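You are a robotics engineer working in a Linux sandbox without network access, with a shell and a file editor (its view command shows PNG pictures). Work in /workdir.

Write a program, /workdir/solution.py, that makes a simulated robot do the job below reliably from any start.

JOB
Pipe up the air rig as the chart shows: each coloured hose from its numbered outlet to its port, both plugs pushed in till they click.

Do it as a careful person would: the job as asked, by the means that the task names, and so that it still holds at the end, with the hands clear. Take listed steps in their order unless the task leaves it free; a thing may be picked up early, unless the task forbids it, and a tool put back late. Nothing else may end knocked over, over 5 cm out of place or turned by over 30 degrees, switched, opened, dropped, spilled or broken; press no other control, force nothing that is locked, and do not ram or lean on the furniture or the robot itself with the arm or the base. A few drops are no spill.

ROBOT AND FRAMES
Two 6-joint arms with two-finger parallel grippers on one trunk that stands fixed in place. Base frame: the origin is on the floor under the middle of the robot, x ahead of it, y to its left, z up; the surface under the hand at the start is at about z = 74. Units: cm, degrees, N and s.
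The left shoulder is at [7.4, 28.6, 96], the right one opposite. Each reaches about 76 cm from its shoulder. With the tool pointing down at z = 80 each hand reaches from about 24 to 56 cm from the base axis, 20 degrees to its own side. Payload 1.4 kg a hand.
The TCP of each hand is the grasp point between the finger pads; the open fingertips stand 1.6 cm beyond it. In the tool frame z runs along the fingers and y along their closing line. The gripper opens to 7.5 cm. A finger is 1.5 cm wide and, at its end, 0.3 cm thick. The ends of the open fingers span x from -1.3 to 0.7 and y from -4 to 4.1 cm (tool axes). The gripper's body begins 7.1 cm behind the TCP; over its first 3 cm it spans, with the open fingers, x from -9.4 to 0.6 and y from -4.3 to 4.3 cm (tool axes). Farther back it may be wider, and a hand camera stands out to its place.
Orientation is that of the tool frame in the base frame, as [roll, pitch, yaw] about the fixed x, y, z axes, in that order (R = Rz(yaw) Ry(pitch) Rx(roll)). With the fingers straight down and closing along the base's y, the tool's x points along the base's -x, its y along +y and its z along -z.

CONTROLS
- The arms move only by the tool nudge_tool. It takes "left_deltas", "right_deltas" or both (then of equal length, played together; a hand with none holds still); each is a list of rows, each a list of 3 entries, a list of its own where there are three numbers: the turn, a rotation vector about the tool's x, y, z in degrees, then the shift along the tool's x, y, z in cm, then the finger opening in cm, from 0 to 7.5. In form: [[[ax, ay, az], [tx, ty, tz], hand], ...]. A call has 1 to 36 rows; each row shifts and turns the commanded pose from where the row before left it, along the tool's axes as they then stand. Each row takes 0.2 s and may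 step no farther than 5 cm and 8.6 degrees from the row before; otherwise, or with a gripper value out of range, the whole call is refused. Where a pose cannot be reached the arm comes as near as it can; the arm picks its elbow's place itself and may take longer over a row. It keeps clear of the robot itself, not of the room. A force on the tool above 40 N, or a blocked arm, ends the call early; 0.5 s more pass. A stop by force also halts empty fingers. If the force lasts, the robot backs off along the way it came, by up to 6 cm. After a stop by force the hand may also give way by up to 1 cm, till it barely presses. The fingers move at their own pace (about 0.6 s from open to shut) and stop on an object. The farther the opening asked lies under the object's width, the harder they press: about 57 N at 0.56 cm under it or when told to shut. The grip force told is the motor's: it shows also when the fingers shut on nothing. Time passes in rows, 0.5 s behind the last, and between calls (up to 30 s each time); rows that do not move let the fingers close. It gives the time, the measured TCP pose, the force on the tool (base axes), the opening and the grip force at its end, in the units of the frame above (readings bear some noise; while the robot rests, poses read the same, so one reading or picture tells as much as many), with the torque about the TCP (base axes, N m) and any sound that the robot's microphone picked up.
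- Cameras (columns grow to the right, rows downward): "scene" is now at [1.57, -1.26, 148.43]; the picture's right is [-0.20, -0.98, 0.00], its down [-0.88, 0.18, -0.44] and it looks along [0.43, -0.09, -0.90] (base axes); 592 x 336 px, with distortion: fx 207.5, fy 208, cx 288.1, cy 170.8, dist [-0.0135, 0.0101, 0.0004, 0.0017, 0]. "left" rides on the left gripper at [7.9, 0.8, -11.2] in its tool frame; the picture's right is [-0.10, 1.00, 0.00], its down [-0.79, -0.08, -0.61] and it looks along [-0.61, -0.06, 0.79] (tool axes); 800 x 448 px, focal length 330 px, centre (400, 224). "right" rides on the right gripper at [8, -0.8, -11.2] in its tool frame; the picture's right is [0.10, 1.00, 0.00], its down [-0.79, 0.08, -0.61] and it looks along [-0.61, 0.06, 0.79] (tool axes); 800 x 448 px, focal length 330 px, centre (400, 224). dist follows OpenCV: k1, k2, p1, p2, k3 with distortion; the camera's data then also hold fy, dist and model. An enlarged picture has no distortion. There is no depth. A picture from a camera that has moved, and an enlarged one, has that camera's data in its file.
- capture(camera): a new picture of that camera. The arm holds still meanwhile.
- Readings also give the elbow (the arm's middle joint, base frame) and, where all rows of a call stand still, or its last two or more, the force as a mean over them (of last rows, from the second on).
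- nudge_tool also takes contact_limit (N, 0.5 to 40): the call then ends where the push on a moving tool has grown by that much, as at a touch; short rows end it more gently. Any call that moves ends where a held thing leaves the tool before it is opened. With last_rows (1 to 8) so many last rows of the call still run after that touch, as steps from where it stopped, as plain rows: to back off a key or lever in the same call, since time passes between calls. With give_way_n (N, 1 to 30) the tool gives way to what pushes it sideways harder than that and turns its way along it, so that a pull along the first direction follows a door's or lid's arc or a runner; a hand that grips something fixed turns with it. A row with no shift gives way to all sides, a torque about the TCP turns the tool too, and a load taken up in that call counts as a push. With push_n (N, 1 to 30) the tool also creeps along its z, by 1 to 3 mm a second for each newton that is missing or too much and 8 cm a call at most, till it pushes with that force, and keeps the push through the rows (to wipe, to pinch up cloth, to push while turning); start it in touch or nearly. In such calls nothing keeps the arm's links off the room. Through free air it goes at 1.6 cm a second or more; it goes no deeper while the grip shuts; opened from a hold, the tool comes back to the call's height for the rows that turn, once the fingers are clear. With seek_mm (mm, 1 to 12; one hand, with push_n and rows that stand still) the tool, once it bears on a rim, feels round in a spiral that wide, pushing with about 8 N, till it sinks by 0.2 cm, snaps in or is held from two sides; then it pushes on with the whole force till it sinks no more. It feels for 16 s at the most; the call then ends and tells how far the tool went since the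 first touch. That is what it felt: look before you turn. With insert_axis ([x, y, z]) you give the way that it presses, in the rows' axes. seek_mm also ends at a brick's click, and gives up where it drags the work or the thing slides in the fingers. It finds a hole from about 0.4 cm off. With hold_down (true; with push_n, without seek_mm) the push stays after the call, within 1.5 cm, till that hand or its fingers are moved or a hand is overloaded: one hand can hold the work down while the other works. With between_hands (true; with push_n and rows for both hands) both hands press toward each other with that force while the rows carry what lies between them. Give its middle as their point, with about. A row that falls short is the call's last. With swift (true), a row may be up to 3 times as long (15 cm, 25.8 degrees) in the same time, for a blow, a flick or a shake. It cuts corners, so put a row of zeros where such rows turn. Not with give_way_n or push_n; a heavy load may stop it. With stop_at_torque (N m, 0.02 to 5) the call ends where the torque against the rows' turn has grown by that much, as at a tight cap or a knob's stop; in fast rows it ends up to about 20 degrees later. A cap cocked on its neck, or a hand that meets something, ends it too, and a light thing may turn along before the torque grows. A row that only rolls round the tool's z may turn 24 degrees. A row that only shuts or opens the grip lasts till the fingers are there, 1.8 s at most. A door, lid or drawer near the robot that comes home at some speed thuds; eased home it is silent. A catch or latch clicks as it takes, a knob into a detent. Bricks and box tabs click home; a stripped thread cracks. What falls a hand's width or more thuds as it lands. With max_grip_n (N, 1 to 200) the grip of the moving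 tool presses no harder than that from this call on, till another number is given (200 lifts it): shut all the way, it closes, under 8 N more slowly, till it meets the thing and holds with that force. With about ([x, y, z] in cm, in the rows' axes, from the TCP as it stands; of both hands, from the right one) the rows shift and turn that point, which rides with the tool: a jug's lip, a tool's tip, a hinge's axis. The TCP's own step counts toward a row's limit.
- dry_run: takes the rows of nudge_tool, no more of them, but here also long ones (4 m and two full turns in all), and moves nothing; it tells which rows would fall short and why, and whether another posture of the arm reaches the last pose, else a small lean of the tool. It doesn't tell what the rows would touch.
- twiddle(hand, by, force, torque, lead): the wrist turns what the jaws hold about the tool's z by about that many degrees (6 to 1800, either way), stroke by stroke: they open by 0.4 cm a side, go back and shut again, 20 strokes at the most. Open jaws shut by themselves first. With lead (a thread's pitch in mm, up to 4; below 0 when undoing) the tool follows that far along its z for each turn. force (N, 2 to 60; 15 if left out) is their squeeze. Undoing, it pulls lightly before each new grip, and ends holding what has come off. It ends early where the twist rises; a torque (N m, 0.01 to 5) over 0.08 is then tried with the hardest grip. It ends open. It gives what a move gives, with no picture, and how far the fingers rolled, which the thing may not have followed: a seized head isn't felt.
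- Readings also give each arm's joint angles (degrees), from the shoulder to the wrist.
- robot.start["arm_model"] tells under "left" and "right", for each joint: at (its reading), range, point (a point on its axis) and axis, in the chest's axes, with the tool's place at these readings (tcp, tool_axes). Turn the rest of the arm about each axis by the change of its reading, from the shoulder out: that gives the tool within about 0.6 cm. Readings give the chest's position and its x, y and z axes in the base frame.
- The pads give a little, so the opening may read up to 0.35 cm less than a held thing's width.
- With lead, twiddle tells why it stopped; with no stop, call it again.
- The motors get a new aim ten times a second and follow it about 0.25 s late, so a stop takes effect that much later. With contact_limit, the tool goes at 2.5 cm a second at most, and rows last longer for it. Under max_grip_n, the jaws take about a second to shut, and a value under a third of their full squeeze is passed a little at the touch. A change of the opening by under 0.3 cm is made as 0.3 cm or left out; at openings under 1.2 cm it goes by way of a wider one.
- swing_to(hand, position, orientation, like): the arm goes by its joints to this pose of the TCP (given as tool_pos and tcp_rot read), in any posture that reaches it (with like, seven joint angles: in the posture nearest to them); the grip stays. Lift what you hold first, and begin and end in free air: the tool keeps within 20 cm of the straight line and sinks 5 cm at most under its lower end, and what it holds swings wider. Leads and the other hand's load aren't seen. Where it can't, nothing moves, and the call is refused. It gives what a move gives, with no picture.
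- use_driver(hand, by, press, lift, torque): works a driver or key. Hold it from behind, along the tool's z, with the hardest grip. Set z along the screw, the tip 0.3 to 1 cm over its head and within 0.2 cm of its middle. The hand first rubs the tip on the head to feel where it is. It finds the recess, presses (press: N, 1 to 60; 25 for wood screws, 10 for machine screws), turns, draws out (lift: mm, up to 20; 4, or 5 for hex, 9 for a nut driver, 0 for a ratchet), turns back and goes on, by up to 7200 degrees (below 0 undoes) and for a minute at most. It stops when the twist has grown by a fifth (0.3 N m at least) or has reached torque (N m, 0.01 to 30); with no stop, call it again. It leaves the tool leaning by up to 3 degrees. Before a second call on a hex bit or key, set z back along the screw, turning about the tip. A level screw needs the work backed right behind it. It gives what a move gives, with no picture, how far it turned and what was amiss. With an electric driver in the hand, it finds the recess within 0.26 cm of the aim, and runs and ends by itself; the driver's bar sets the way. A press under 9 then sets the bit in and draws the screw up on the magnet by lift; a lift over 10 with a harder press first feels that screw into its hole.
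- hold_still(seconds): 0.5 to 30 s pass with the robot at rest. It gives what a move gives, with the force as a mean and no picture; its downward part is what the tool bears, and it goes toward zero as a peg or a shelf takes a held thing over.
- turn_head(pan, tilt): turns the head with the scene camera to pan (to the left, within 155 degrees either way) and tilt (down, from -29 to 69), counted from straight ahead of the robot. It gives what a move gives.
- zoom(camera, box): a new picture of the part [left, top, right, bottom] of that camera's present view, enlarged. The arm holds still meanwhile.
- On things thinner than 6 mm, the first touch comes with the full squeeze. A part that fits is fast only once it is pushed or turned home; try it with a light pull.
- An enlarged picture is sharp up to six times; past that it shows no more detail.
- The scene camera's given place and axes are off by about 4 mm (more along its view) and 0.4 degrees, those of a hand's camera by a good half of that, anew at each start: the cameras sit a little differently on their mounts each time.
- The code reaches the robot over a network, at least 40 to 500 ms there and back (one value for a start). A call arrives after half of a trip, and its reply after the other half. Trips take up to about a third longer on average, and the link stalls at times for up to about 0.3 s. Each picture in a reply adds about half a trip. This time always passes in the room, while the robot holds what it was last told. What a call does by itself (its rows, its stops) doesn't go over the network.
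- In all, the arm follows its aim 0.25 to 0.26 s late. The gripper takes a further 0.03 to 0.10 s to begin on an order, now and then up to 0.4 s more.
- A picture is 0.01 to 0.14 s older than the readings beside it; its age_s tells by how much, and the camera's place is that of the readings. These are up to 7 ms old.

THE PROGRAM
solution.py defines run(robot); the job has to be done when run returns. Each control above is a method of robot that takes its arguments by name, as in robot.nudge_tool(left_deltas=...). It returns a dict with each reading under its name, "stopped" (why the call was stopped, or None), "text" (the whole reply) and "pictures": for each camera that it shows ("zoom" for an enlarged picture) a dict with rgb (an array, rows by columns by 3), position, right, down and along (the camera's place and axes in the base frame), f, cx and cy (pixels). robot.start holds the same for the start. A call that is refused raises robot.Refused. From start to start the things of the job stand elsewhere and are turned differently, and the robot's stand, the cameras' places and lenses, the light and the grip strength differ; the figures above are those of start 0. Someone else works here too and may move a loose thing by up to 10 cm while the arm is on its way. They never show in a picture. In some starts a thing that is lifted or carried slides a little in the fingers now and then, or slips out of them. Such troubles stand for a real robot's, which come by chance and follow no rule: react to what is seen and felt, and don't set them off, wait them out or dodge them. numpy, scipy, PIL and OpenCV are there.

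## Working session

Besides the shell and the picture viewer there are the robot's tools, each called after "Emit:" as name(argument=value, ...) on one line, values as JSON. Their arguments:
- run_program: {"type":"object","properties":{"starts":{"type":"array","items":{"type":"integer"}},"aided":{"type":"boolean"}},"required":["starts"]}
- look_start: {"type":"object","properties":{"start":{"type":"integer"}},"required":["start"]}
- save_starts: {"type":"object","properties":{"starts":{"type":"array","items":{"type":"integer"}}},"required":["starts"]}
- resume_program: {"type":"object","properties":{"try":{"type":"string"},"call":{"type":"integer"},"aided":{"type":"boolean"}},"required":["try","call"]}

Start 0 reads:
t: 0.0
left_tool_pos: [27.06, 4.12, 100.02]
left_tcp_rot: [179.9, 0.7, 179.4]
left_wrist_force: [-0.5, -0.1, 0.5]
left_torque: [0.03, -0.01, -0.02]
left_width: 7.49
left_grip_force: 0.0
left_joint angles: [45.8, 20.3, 0.0, 75.9, 83.4, 90.5, 45.2]
left_elbow: [13.78, 22.0, 120.8]
right_tool_pos: [30.49, -25.03, 99.86]
right_tcp_rot: [179.5, 0.0, -179.9]
right_wrist_force: [-0.1, 0.7, 0.4]
right_torque: [0.0, -0.02, -0.02]
right_width: 7.49
right_grip_force: 0.0
right_joint angles: [9.5, 4.5, 0.0, 95.7, 79.7, 89.5, 9.4]
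right_elbow: [10.01, -29.3, 122.3]
chest position: [0.01, 0.0, 95.99]
chest axes: [[1.0, 0.0, 0.0], [0.0, 1.0, 0.0], [0.0, 0.0, 1.0]]
head pan, tilt: [-11.6, 63.7]
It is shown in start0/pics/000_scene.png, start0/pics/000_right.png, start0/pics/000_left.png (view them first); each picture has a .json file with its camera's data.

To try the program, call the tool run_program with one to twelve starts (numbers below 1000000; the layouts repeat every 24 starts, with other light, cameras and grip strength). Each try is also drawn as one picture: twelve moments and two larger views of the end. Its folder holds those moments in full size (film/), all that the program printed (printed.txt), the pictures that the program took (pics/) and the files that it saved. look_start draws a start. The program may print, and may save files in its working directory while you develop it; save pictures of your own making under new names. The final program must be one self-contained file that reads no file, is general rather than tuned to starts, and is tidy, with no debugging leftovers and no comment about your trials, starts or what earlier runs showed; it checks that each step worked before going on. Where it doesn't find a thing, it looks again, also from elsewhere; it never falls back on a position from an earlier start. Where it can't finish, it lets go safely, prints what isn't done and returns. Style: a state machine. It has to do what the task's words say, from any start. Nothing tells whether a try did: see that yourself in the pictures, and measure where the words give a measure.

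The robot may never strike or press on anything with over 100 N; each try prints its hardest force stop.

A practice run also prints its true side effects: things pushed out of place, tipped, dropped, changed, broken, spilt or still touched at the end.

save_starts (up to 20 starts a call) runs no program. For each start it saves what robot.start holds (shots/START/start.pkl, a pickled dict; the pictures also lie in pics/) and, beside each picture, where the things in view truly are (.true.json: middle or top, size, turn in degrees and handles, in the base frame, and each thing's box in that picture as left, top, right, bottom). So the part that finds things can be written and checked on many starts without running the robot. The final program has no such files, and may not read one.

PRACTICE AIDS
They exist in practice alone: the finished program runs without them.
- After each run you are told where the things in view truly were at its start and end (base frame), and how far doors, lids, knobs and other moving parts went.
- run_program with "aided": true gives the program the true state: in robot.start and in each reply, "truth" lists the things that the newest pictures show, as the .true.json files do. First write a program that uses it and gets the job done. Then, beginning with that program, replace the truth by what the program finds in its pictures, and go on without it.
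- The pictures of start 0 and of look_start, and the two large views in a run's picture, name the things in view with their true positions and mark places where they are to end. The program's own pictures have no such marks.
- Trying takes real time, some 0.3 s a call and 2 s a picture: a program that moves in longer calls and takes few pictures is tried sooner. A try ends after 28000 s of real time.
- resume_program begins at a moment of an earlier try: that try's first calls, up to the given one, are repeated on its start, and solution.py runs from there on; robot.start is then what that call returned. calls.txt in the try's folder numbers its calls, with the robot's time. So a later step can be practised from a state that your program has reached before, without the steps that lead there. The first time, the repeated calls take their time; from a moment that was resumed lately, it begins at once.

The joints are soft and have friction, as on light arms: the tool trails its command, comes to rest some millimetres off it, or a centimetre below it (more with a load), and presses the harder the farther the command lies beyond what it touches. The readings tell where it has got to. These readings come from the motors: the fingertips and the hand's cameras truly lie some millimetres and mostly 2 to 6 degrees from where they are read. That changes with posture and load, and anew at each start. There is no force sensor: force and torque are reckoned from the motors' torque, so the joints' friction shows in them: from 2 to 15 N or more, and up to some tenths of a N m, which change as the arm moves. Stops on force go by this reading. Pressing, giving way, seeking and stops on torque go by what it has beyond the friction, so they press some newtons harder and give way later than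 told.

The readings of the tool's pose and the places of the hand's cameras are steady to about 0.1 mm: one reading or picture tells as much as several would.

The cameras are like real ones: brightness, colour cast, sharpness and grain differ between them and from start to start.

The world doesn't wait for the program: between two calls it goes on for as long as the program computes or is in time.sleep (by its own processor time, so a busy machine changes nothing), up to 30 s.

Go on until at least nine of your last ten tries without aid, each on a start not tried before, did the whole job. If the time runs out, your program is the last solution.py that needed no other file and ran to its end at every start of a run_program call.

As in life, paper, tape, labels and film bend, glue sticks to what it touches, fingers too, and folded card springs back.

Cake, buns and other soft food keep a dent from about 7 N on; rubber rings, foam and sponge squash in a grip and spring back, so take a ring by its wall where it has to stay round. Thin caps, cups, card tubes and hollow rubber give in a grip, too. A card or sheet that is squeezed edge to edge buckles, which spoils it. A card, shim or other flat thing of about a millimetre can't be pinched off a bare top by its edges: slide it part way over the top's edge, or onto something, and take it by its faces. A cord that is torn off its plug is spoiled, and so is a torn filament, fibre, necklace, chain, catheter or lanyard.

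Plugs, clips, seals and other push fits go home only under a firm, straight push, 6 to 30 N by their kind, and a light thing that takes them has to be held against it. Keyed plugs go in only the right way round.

```bash
cd /workdir; ls -laR . | head -50; cat start0/pics/*.json; nproc; free -g; python3 -c "import numpy, scipy, cv2, PIL; print(numpy.__version__, scipy.__version__, cv2.__version__, PIL.__version__)"; python3 --version
```

```text
.:
total 16
drwxr-xr-x  4 agent agent 4096 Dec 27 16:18 .
drwxr-xr-x 22 root  root  4096 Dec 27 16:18 ..
drwxr-xr-x  2 agent agent 4096 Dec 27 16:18 pics
drwxr-xr-x  3 agent agent 4096 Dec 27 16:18 start0

./pics:
total 8
drwxr-xr-x 2 agent agent 4096 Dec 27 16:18 .
drwxr-xr-x 4 agent agent 4096 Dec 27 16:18 ..

./start0:
total 12
drwxr-xr-x 3 agent agent 4096 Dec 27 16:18 .
drwxr-xr-x 4 agent agent 4096 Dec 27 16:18 ..
drwxr-xr-x 2 agent agent 4096 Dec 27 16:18 pics

./start0/pics:
total 1220
drwxr-xr-x 2 agent agent   4096 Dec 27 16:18 .
drwxr-xr-x 3 agent agent   4096 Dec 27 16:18 ..
-rw-r--r-- 1 agent agent    196 Jan  1  1970 000_left.json
-rw-r--r-- 1 agent agent 420582 Jan  1  1970 000_left.png
-rw-r--r-- 1 agent agent    197 Jan  1  1970 000_right.json
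-rw-r--r-- 1 agent agent 538757 Jan  1  1970 000_right.png
-rw-r--r-- 1 agent agent    273 Jan  1  1970 000_scene.json
-rw-r--r-- 1 agent agent 265702 Jan  1  1970 000_scene.png
{"position": [19.01, 4.96, 111.14], "right": [0.1063, 0.9943, 0.0012], "down": [0.7792, -0.0841, 0.6211], "along": [0.6177, -0.0651, -0.7838], "f": 329.7, "cx": 400.0, "cy": 224.0, "age_s": 0.033}{"position": [22.57, -25.96, 111.01], "right": [-0.1009, 0.9949, 0.0083], "down": [0.7867, 0.0747, 0.6129], "along": [0.6091, 0.0683, -0.7902], "f": 329.7, "cx": 400.0, "cy": 224.0, "age_s": 0.046}{"position": [1.57, -1.26, 148.43], "right": [-0.2003, -0.9797, 0.0], "down": [-0.878, 0.1795, -0.4438], "along": [0.4348, -0.0889, -0.8961], "f": 207.5, "cx": 288.1, "cy": 170.8, "fy": 208.0, "dist": [-0.0135, 0.0101, 0.0004, 0.0017, 0], "model": "radial", "age_s": 0.035}2
               total        used        free      shared  buff/cache   available
Mem:               3           0           3           0           0           3
Swap:              0           0           0
2.3.5 1.16.1 4.12.0 12.3.0
Python 3.13.15
```

View /workdir/start0/pics/000_scene.png

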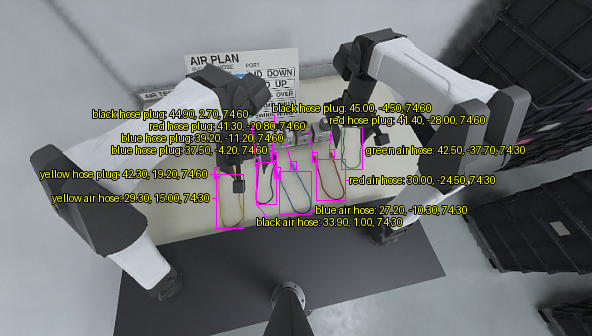

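View /workdir/start0/pics/000_right.png

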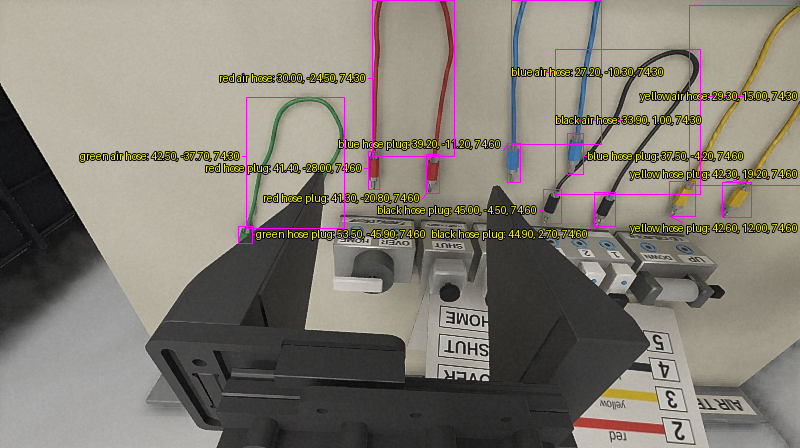

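View /workdir/start0/pics/000_left.png

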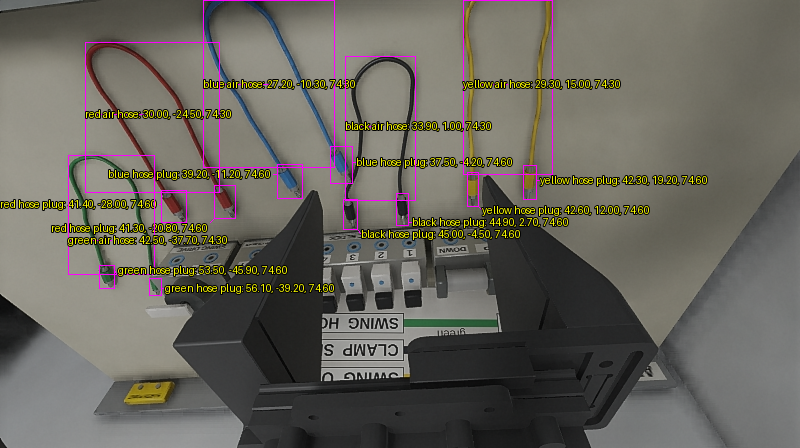

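Emit:
save_starts(starts=[0,1,2,3,4,5,6,7,8,9,10,11])

```text
shots/0: start.pkl, pics/000_scene.true.json, pics/000_right.true.json, pics/000_left.true.json
shots/1: start.pkl, pics/000_scene.true.json, pics/000_right.true.json, pics/000_left.true.json
shots/2: start.pkl, pics/000_scene.true.json, pics/000_right.true.json, pics/000_left.true.json
shots/3: start.pkl, pics/000_scene.true.json, pics/000_right.true.json, pics/000_left.true.json
shots/4: start.pkl, pics/000_scene.true.json, pics/000_right.true.json, pics/000_left.true.json
shots/5: start.pkl, pics/000_scene.true.json, pics/000_right.true.json, pics/000_left.true.json
shots/6: start.pkl, pics/000_scene.true.json, pics/000_right.true.json, pics/000_left.true.json
shots/7: start.pkl, pics/000_scene.true.json, pics/000_right.true.json, pics/000_left.true.json
shots/8: start.pkl, pics/000_scene.true.json, pics/000_right.true.json, pics/000_left.true.json
shots/9: start.pkl, pics/000_scene.true.json, pics/000_right.true.json, pics/000_left.true.json
shots/10: start.pkl, pics/000_scene.true.json, pics/000_right.true.json, pics/000_left.true.json
shots/11: start.pkl, pics/000_scene.true.json, pics/000_right.true.json, pics/000_left.true.json
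```

Emit:
look_start(start=1)

```text
t: 0.0
left_tool_pos: [24.61, 11.55, 102.57]
left_tcp_rot: [-179.3, 0.0, 179.6]
left_wrist_force: [-0.2, 0.1, 0.0]
left_torque: [0.0, 0.01, 0.04]
left_width: 7.51
left_grip_force: 0.0
left_joint angles: [38.4, 5.4, 0.0, 88.6, 85.6, 89.4, 38.0]
left_elbow: [9.5, 27.19, 122.29]
right_tool_pos: [30.42, -13.36, 99.92]
right_tcp_rot: [179.4, 0.0, -179.2]
right_wrist_force: [0.0, -0.8, -0.5]
right_torque: [-0.01, -0.01, 0.01]
right_width: 7.51
right_grip_force: 0.0
right_joint angles: [29.8, 13.3, 0.0, 85.4, 81.1, 89.5, 29.1]
right_elbow: [12.99, -26.0, 121.72]
chest position: [0.01, -0.01, 96.0]
chest axes: [[1.0, 0.0, 0.0], [0.0, 1.0, 0.0], [0.0, 0.0, 1.0]]
pictures: runs/002_start1/pics/000_scene.png, runs/002_start1/pics/000_right.png, runs/002_start1/pics/000_left.png
```

```bash
cd /workdir; ls -R shots/0 runs; cat shots/0/pics/000_scene.true.json; echo; python3 -c "
import pickle
d=pickle.load(open('shots/0/start.pkl','rb'))
for k,v in d.items():
    if k=='pictures':
        for c,p in v.items():
            print(c,{a:(b if a!='rgb' else b.shape) for a,b in p.items()})
    else: print(k,repr(v))
"
```

```text
runs:
002_start1

runs/002_start1:
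pics

runs/002_start1/pics:
000_left.json
000_left.png
000_right.json
000_right.png
000_scene.json
000_scene.png

shots/0:
pics
start.pkl

shots/0/pics:
000_left.json
000_left.png
000_left.true.json
000_right.json
000_right.png
000_right.true.json
000_scene.json
000_scene.png
000_scene.true.json
{"time_s": 0.0, "things": [{"name": "blue air hose", "centre": [27.2, -10.3, 74.3], "corners": [[35.3, -4.8, 74.6], [20.0, -9.4, 74.2], [20.9, -13.8, 74.2], [36.9, -11.8, 74.6]], "top_z": 74.6, "box": [279, 171, 311, 214]}, {"name": "blue hose plug", "centre": [37.5, -4.2, 74.6], "size": [1.3, 1.3, 5.0], "yaw": -77.0, "tilt": 90, "foot_top_z": [74.0, 75.3], "box": [274, 167, 280, 178]}, {"name": "blue hose plug", "centre": [39.2, -11.2, 74.6], "size": [1.3, 1.3, 5.0], "yaw": -77.0, "tilt": 90, "foot_top_z": [74.0, 75.3], "box": [290, 161, 296, 171]}, {"name": "red air hose", "centre": [30.0, -24.5, 74.3], "corners": [[39.0, -20.8, 74.6], [23.0, -22.7, 74.2], [23.0, -27.2, 74.2], [39.1, -28.0, 74.6]], "top_z": 74.6, "box": [316, 159, 345, 200]}, {"name": "red hose plug", "centre": [41.3, -20.8, 74.6], "size": [1.3, 1.3, 5.0], "yaw": -90.0, "tilt": 90, "foot_top_z": [74.0, 75.3], "box": [312, 152, 317, 162]}, {"name": "red hose plug", "centre": [41.4, -28.0, 74.6], "size": [1.3, 1.3, 5.0], "yaw": -90.0, "tilt": 90, "foot_top_z": [74.0, 75.3], "box": [329, 149, 334, 159]}, {"name": "yellow air hose", "centre": [29.3, 15.0, 74.3], "corners": [[40.0, 19.1, 74.6], [20.6, 17.2, 74.2], [21.9, 11.5, 74.2], [40.3, 11.9, 74.6]], "top_z": 74.6, "box": [216, 174, 243, 228]}, {"name": "yellow hose plug", "centre": [42.3, 19.2, 74.6], "size": [1.3, 1.3, 5.0], "yaw": -87.0, "tilt": 90, "foot_top_z": [74.0, 75.3], "box": [214, 167, 219, 178]}, {"name": "yellow hose plug", "centre": [42.6, 12.0, 74.6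], "size": [1.3, 1.3, 5.0], "yaw": -87.0, "tilt": 90, "foot_top_z": [74.0, 75.3]}, {"name": "black air hose", "centre": [33.9, 1.0, 74.3], "corners": [[27.3, 4.9, 74.2], [26.8, 0.5, 74.2], [42.7, -4.6, 74.6], [42.6, 2.6, 74.6]], "top_z": 74.6, "box": [256, 162, 276, 204]}, {"name": "black hose plug", "centre": [44.9, 2.7, 74.6], "size": [1.3, 1.3, 5.0], "yaw": -89.0, "tilt": 90, "foot_top_z": [74.0, 75.3], "box": [255, 158, 259, 166]}, {"name": "black hose plug", "centre": [45.0, -4.5, 74.6], "size": [1.3, 1.3, 5.0], "yaw": -89.0, "tilt": 90, "foot_top_z": [74.0, 75.3], "box": [272, 152, 276, 162]}, {"name": "green air hose", "centre": [42.5, -37.7, 74.3], "corners": [[35.5, -32.3, 74.2], [33.9, -36.8, 74.2], [51.3, -45.1, 74.6], [54.0, -38.4, 74.6]], "top_z": 74.6, "box": [341, 127, 362, 169]}, {"name": "green hose plug", "centre": [56.1, -39.2, 74.6], "size": [1.3, 1.3, 5.0], "yaw": -112.0, "tilt": 90, "foot_top_z": [74.0, 75.3]}, {"name": "green hose plug", "centre": [53.5, -45.9, 74.6], "size": [1.3, 1.3, 5.0], "yaw": -112.0, "tilt": 90, "foot_top_z": [74.0, 75.3]}]}
stopped None
text 't: 0.0\nleft_tool_pos: [27.06, 4.12, 100.02]\nleft_tcp_rot: [179.9, 0.7, 179.4]\nleft_wrist_force: [-0.5, -0.1, 0.5]\nleft_torque: [0.03, -0.01, -0.02]\nleft_width: 7.49\nleft_grip_force: 0.0\nleft_joint angles: [45.8, 20.3, 0.0, 75.9, 83.4, 90.5, 45.2]\nleft_elbow: [13.78, 22.0, 120.8]\nright_tool_pos: [30.49, -25.03, 99.86]\nright_tcp_rot: [179.5, 0.0, -179.9]\nright_wrist_force: [-0.1, 0.7, 0.4]\nright_torque: [0.0, -0.02, -0.02]\nright_width: 7.49\nright_grip_force: 0.0\nright_joint angles: [9.5, 4.5, 0.0, 95.7, 79.7, 89.5, 9.4]\nright_elbow: [10.01, -29.3, 122.3]\nchest position: [0.01, 0.0, 95.99]\nchest axes: [[1.0, 0.0, 0.0], [0.0, 1.0, 0.0], [0.0, 0.0, 1.0]]\nhead pan, tilt: [-11.6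, 63.7]'
t 0.0
left_tool_pos [27.06, 4.12, 100.02]
left_tcp_rot [179.9, 0.7, 179.4]
left_wrist_force [-0.5, -0.1, 0.5]
left_torque [0.03, -0.01, -0.02]
left_width 7.49
left_grip_force 0.0
left_joint angles [45.8, 20.3, 0.0, 75.9, 83.4, 90.5, 45.2]
left_elbow [13.78, 22.0, 120.8]
right_tool_pos [30.49, -25.03, 99.86]
right_tcp_rot [179.5, 0.0, -179.9]
right_wrist_force [-0.1, 0.7, 0.4]
right_torque [0.0, -0.02, -0.02]
right_width 7.49
right_grip_force 0.0
right_joint angles [9.5, 4.5, 0.0, 95.7, 79.7, 89.5, 9.4]
right_elbow [10.01, -29.3, 122.3]
chest position [0.01, 0.0, 95.99]
chest axes [[1.0, 0.0, 0.0], [0.0, 1.0, 0.0], [0.0, 0.0, 1.0]]
head pan, tilt [-11.6, 63.7]
scene {'position': array([  1.57,  -1.26, 148.43]), 'right': array([-0.2003, -0.9797,  0.    ]), 'down': array([-0.878 ,  0.1795, -0.4438]), 'along': array([ 0.4348, -0.0889, -0.8961]), 'f': 207.5, 'cx': 288.1, 'cy': 170.8, 'fy': 208.0, 'dist': array([-0.0135,  0.0101,  0.0004,  0.0017,  0.    ]), 'model': 'radial', 'age_s': 0.035, 'rgb': (336, 592, 3)}
right {'position': array([ 22.57, -25.96, 111.01]), 'right': array([-0.1009,  0.9949,  0.0083]), 'down': array([0.7867, 0.0747, 0.6129]), 'along': array([ 0.6091,  0.0683, -0.7902]), 'f': 329.7, 'cx': 400.0, 'cy': 224.0, 'age_s': 0.046, 'rgb': (448, 800, 3)}
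left {'position': array([ 19.01,   4.96, 111.14]), 'right': array([0.1063, 0.9943, 0.0012]), 'down': array([ 0.7792, -0.0841,  0.6211]), 'along': array([ 0.6177, -0.0651, -0.7838]), 'f': 329.7, 'cx': 400.0, 'cy': 224.0, 'age_s': 0.033, 'rgb': (448, 800, 3)}
arm_model {'left': {'at': [45.77, 20.26, 0.0, 75.9, 83.41, 90.52, 45.2], 'range': [[-148.0, 173.0], [-88.0, 118.0], [0.0, 0.0], [2.0, 175.0], [-88.0, 88.0], [2.0, 178.0], [-118.0, 118.0]], 'point': [[6.0, 30.0, -4.09], [7.39, 28.57, 0.0], [7.39, 28.57, 0.0], [13.77, 22.01, 24.77], [31.21, 4.1, 28.1], [34.01, 1.23, 20.73], [31.3, 4.07, 17.17]], 'axis': [[0.0, 0.0, -1.0], [0.7165, 0.6976, 0.0], [0.0, 0.0, 0.0], [0.7165, 0.6976, 0.0], [0.7165, 0.6976, 0.0], [0.6976, -0.7165, 0.0074], [-0.0117, -0.0011, 0.9999]], 'slides': [False, False, False, False, False, False, False], 'tcp': [27.05, 4.12, 4.02], 'tool_axes': [[-0.9999, 0.0099, -0.0117], [0.0099, 1.0, 0.0012], [0.0117, 0.0011, -0.9999]]}, 'right': {'at': [9.5, 4.52, 0.0, 95.67, 79.68, 89.48, 9.39], 'range': [[-148.0, 173.0], [-88.0, 118.0], [0.0, 0.0], [2.0, 175.0], [-88.0, 88.0], [2.0, 178.0], [-118.0, 118.0]], 'point': [[6.0, -30.0, -4.09], [7.97, -29.67, 0.0], [7.97, -29.67, 0.0], [10.02, -29.32, 26.32], [34.85, -25.17, 27.89], [38.77, -24.51, 20.5], [34.87, -25.13, 16.96]], 'axis': [[0.0, 0.0, 1.0], [-0.1651, 0.9863, 0.0], [0.0, 0.0, 0.0], [-0.1651, 0.9863, 0.0], [-0.1651, 0.9863, 0.0], [-0.9863, -0.1651, -0.0024], [0.0008, 0.0094, -1.0]], 'slides': [False, False, False, False, False, False, False], 'tcp': [30.48, -25.02, 3.86], 'tool_axes': [[-1.0, -0.002, -0.0008], [-0.002, 1.0, 0.0094], [0.0008, 0.0094, -1.0]]}}
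```

View /workdir/runs/002_start1/pics/000_scene.png

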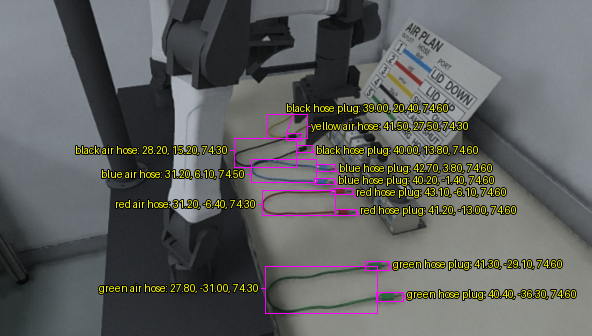

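Emit:
save_starts(starts=[12,13,14,15,16,17,18,19,20,21,22,23])

```text
shots/12: start.pkl, pics/000_scene.true.json, pics/000_right.true.json, pics/000_left.true.json
shots/13: start.pkl, pics/000_scene.true.json, pics/000_right.true.json, pics/000_left.true.json
shots/14: start.pkl, pics/000_scene.true.json, pics/000_right.true.json, pics/000_left.true.json
shots/15: start.pkl, pics/000_scene.true.json, pics/000_right.true.json, pics/000_left.true.json
shots/16: start.pkl, pics/000_scene.true.json, pics/000_right.true.json, pics/000_left.true.json
shots/17: start.pkl, pics/000_scene.true.json, pics/000_right.true.json, pics/000_left.true.json
shots/18: start.pkl, pics/000_scene.true.json, pics/000_right.true.json, pics/000_left.true.json
shots/19: start.pkl, pics/000_scene.true.json, pics/000_right.true.json, pics/000_left.true.json
shots/20: start.pkl, pics/000_scene.true.json, pics/000_right.true.json, pics/000_left.true.json
shots/21: start.pkl, pics/000_scene.true.json, pics/000_right.true.json, pics/000_left.true.json
shots/22: start.pkl, pics/000_scene.true.json, pics/000_right.true.json, pics/000_left.true.json
shots/23: start.pkl, pics/000_scene.true.json, pics/000_right.true.json, pics/000_left.true.json
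```

```bash
cd /workdir; mkdir -p v; python3 -c "
import pickle, numpy as np, cv2
ims=[]
for s in range(24):
    d=pickle.load(open(f'shots/{s}/start.pkl','rb'))
    p=d['pictures']['scene']
    print(s,p['position'],p['along'],p['f'],p['rgb'].shape,p.get('model'),p.get('dist'),d.get('head pan, tilt'), d['chest position'], d['left_tool_pos'],d['right_tool_pos'], list(d['pictures']), d['pictures']['left']['f'],d['pictures']['left']['rgb'].shape)
    im=cv2.resize(p['rgb'],(592,336)); im=cv2.putText(im.copy(),str(s),(5,25),0,0.8,(255,255,0),2)
    ims.append(im)
for k in range(2):
    m=np.vstack([np.hstack(ims[k*12+r*3:k*12+r*3+3]) for r in range(4)])
    cv2.imwrite(f'v/scenes{k}.png',m[:,:,::-1])
"
```

```text
0 [  1.57  -1.26 148.43] [ 0.4348 -0.0889 -0.8961] 207.5 (336, 592, 3) radial [-0.0135  0.0101  0.0004  0.0017  0.    ] [-11.6, 63.7] [0.01, 0.0, 95.99] [27.06, 4.12, 100.02] [30.49, -25.03, 99.86] ['scene', 'right', 'left'] 329.7 (448, 800, 3)
1 [  9.45 -73.8  140.29] [ 0.2252  0.7476 -0.6248] 407.9 (336, 592, 3) radial [-0.0135  0.0101  0.0004  0.0017  0.    ] None [0.01, -0.01, 96.0] [24.61, 11.55, 102.57] [30.42, -13.36, 99.92] ['scene', 'right', 'left'] 329.7 (448, 800, 3)
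2 [  6.1  -80.91 117.66] [ 0.3184  0.8833 -0.344 ] 402.2 (336, 592, 3) radial [-0.0135  0.0101  0.0004  0.0017  0.    ] None [-0.01, -0.02, 96.02] [25.26, 47.69, 99.61] [26.3, -7.45, 99.92] ['scene', 'right', 'left'] 329.7 (448, 800, 3)
3 [ 12.98 -16.23 184.  ] [ 0.1831  0.2106 -0.9603] 313.7 (336, 592, 3) radial [-0.0135  0.0101  0.0004  0.0017  0.    ] None [0.01, 0.02, 96.01] [23.24, 49.58, 99.53] [28.75, -42.36, 99.68] ['scene', 'right', 'left'] 329.7 (448, 800, 3)
4 [  5.14 -75.24 114.65] [ 0.3508  0.8726 -0.3399] 447.5 (336, 592, 3) radial [-0.0135  0.0101  0.0004  0.0017  0.    ] None [0.0, 0.0, 96.0] [24.97, 47.59, 99.83] [30.35, -13.89, 99.91] ['scene', 'right', 'left'] 329.7 (448, 800, 3)
5 [ 10.2  -82.4  115.41] [ 0.4495  0.8417 -0.2991] 439.2 (336, 592, 3) radial [-0.0135  0.0101  0.0004  0.0017  0.    ] None [-0.0, 0.0, 96.0] [30.27, 14.04, 99.93] [30.41, -13.33, 99.97] ['scene', 'right', 'left'] 329.7 (448, 800, 3)
6 [ 21.71  55.69 170.78] [ 0.1838 -0.4297 -0.8841] 426.7 (336, 592, 3) radial [-0.0135  0.0101  0.0004  0.0017  0.    ] None [0.01, -0.01, 95.98] [23.2, 49.55, 102.59] [28.67, -42.4, 99.48] ['scene', 'right', 'left'] 329.7 (448, 800, 3)
7 [ -5.19 -72.53 127.29] [ 0.4508  0.8219 -0.3482] 447.5 (336, 592, 3) radial [-0.0135  0.0101  0.0004  0.0017  0.    ] None [-0.0, -0.01, 96.01] [27.94, 28.06, 99.79] [30.01, -39.92, 99.6] ['scene', 'right', 'left'] 329.7 (448, 800, 3)
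8 [ -4.79 -73.28 117.  ] [ 0.4765  0.8045 -0.3545] 447.5 (336, 592, 3) radial [-0.0135  0.0101  0.0004  0.0017  0.    ] None [0.0, 0.0, 96.01] [25.22, 47.34, 99.65] [30.17, -13.86, 99.89] ['scene', 'right', 'left'] 329.7 (448, 800, 3)
9 [ 23.18 -13.28 185.41] [ 0.127   0.1723 -0.9768] 235.5 (336, 592, 3) radial [-0.0135  0.0101  0.0004  0.0017  0.    ] None [0.03, -0.01, 96.0] [27.22, 45.06, 102.18] [25.5, -47.36, 99.68] ['scene', 'right', 'left'] 329.7 (448, 800, 3)
10 [ 12.2  -13.18 179.35] [ 0.293   0.1324 -0.9469] 385.6 (336, 592, 3) radial [-0.0135  0.0101  0.0004  0.0017  0.    ] None [0.0, -0.02, 96.01] [28.55, 17.4, 99.89] [27.32, -45.0, 99.76] ['scene', 'right', 'left'] 329.7 (448, 800, 3)
11 [ 13.54   4.02 184.4 ] [ 0.1808 -0.0667 -0.9813] 395.9 (336, 592, 3) radial [-0.0135  0.0101  0.0004  0.0017  0.    ] None [0.01, 0.01, 96.0] [31.08, 12.69, 99.92] [27.3, -44.75, 99.55] ['scene', 'right', 'left'] 329.7 (448, 800, 3)
12 [ 14.34  -9.61 191.26] [ 0.29    0.1304 -0.9481] 409.9 (336, 592, 3) radial [-0.0135  0.0101  0.0004  0.0017  0.    ] None [0.01, -0.01, 96.0] [32.37, 30.98, 99.89] [29.83, -39.75, 99.52] ['scene', 'right', 'left'] 329.7 (448, 800, 3)
13 [ 15.59 -10.47 191.34] [ 0.2596  0.136  -0.9561] 414.3 (336, 592, 3) radial [-0.0135  0.0101  0.0004  0.0017  0.    ] None [0.0, 0.0, 96.0] [33.82, 30.11, 99.87] [29.92, -39.84, 99.48] ['scene', 'right', 'left'] 329.7 (448, 800, 3)
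14 [ -4.46 -72.45 128.43] [ 0.4226  0.7764 -0.4675] 447.5 (336, 592, 3) radial [-0.0135  0.0101  0.0004  0.0017  0.    ] None [-0.0, 0.02, 95.99] [28.97, 16.84, 99.87] [31.03, -12.33, 99.9] ['scene', 'right', 'left'] 329.7 (448, 800, 3)
15 [ 16.07 -20.98 186.74] [ 0.2292  0.335  -0.9139] 431.5 (336, 592, 3) radial [-0.0135  0.0101  0.0004  0.0017  0.    ] None [0.0, 0.01, 95.99] [31.92, 23.03, 99.87] [29.89, -39.93, 99.5] ['scene', 'right', 'left'] 329.7 (448, 800, 3)
16 [ 24.76 -20.25 191.72] [ 0.1617  0.3086 -0.9373] 421.0 (336, 592, 3) radial [-0.0135  0.0101  0.0004  0.0017  0.    ] None [-0.0, -0.02, 95.99] [31.43, 27.52, 99.83] [30.15, -39.86, 99.76] ['scene', 'right', 'left'] 329.7 (448, 800, 3)
17 [ 13.91 -87.18 109.37] [ 0.3521  0.9113 -0.2133] 447.5 (336, 592, 3) radial [-0.0135  0.0101  0.0004  0.0017  0.    ] None [-0.01, 0.0, 95.99] [29.26, 16.1, 102.78] [28.57, -42.28, 99.39] ['scene', 'right', 'left'] 329.7 (448, 800, 3)
18 [  8.51 -81.13 124.33] [ 0.2986  0.8479 -0.438 ] 367.4 (336, 592, 3) radial [-0.0135  0.0101  0.0004  0.0017  0.    ] None [0.0, 0.02, 95.99] [30.28, 14.14, 99.91] [30.39, -13.56, 99.91] ['scene', 'right', 'left'] 329.7 (448, 800, 3)
19 [ 24.04  -4.22 183.89] [ 0.1548  0.1844 -0.9706] 377.6 (336, 592, 3) radial [-0.0135  0.0101  0.0004  0.0017  0.    ] None [0.01, 0.0, 96.01] [28.18, 27.73, 99.81] [26.72, -4.11, 99.98] ['scene', 'right', 'left'] 329.7 (448, 800, 3)
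20 [  3.26  -9.53 179.41] [ 0.4386  0.0824 -0.8949] 447.5 (336, 592, 3) radial [-0.0135  0.0101  0.0004  0.0017  0.    ] None [0.02, -0.01, 96.0] [30.67, 24.96, 99.89] [30.3, -38.92, 99.78] ['scene', 'right', 'left'] 329.7 (448, 800, 3)
21 [-17.23 -91.95 159.19] [ 0.3802  0.7316 -0.5659] 447.5 (336, 592, 3) radial [-0.0135  0.0101  0.0004  0.0017  0.    ] None [-0.0, -0.0, 96.01] [28.23, 17.94, 99.86] [26.28, -7.44, 99.93] ['scene', 'right', 'left'] 329.7 (448, 800, 3)
22 [ -2.95  16.42 214.3 ] [ 0.3045 -0.1105 -0.9461] 447.5 (336, 592, 3) radial [-0.0135  0.0101  0.0004  0.0017  0.    ] None [0.0, 0.01, 95.99] [26.96, 4.66, 100.05] [33.06, -26.25, 99.89] ['scene', 'right', 'left'] 329.7 (448, 800, 3)
23 [  4.73 -33.34 214.12] [ 0.2617  0.2184 -0.9401] 447.5 (336, 592, 3) radial [-0.0135  0.0101  0.0004  0.0017  0.    ] None [-0.01, -0.02, 95.98] [30.21, 14.28, 99.96] [27.19, -44.74, 99.55] ['scene', 'right', 'left'] 329.7 (448, 800, 3)
```

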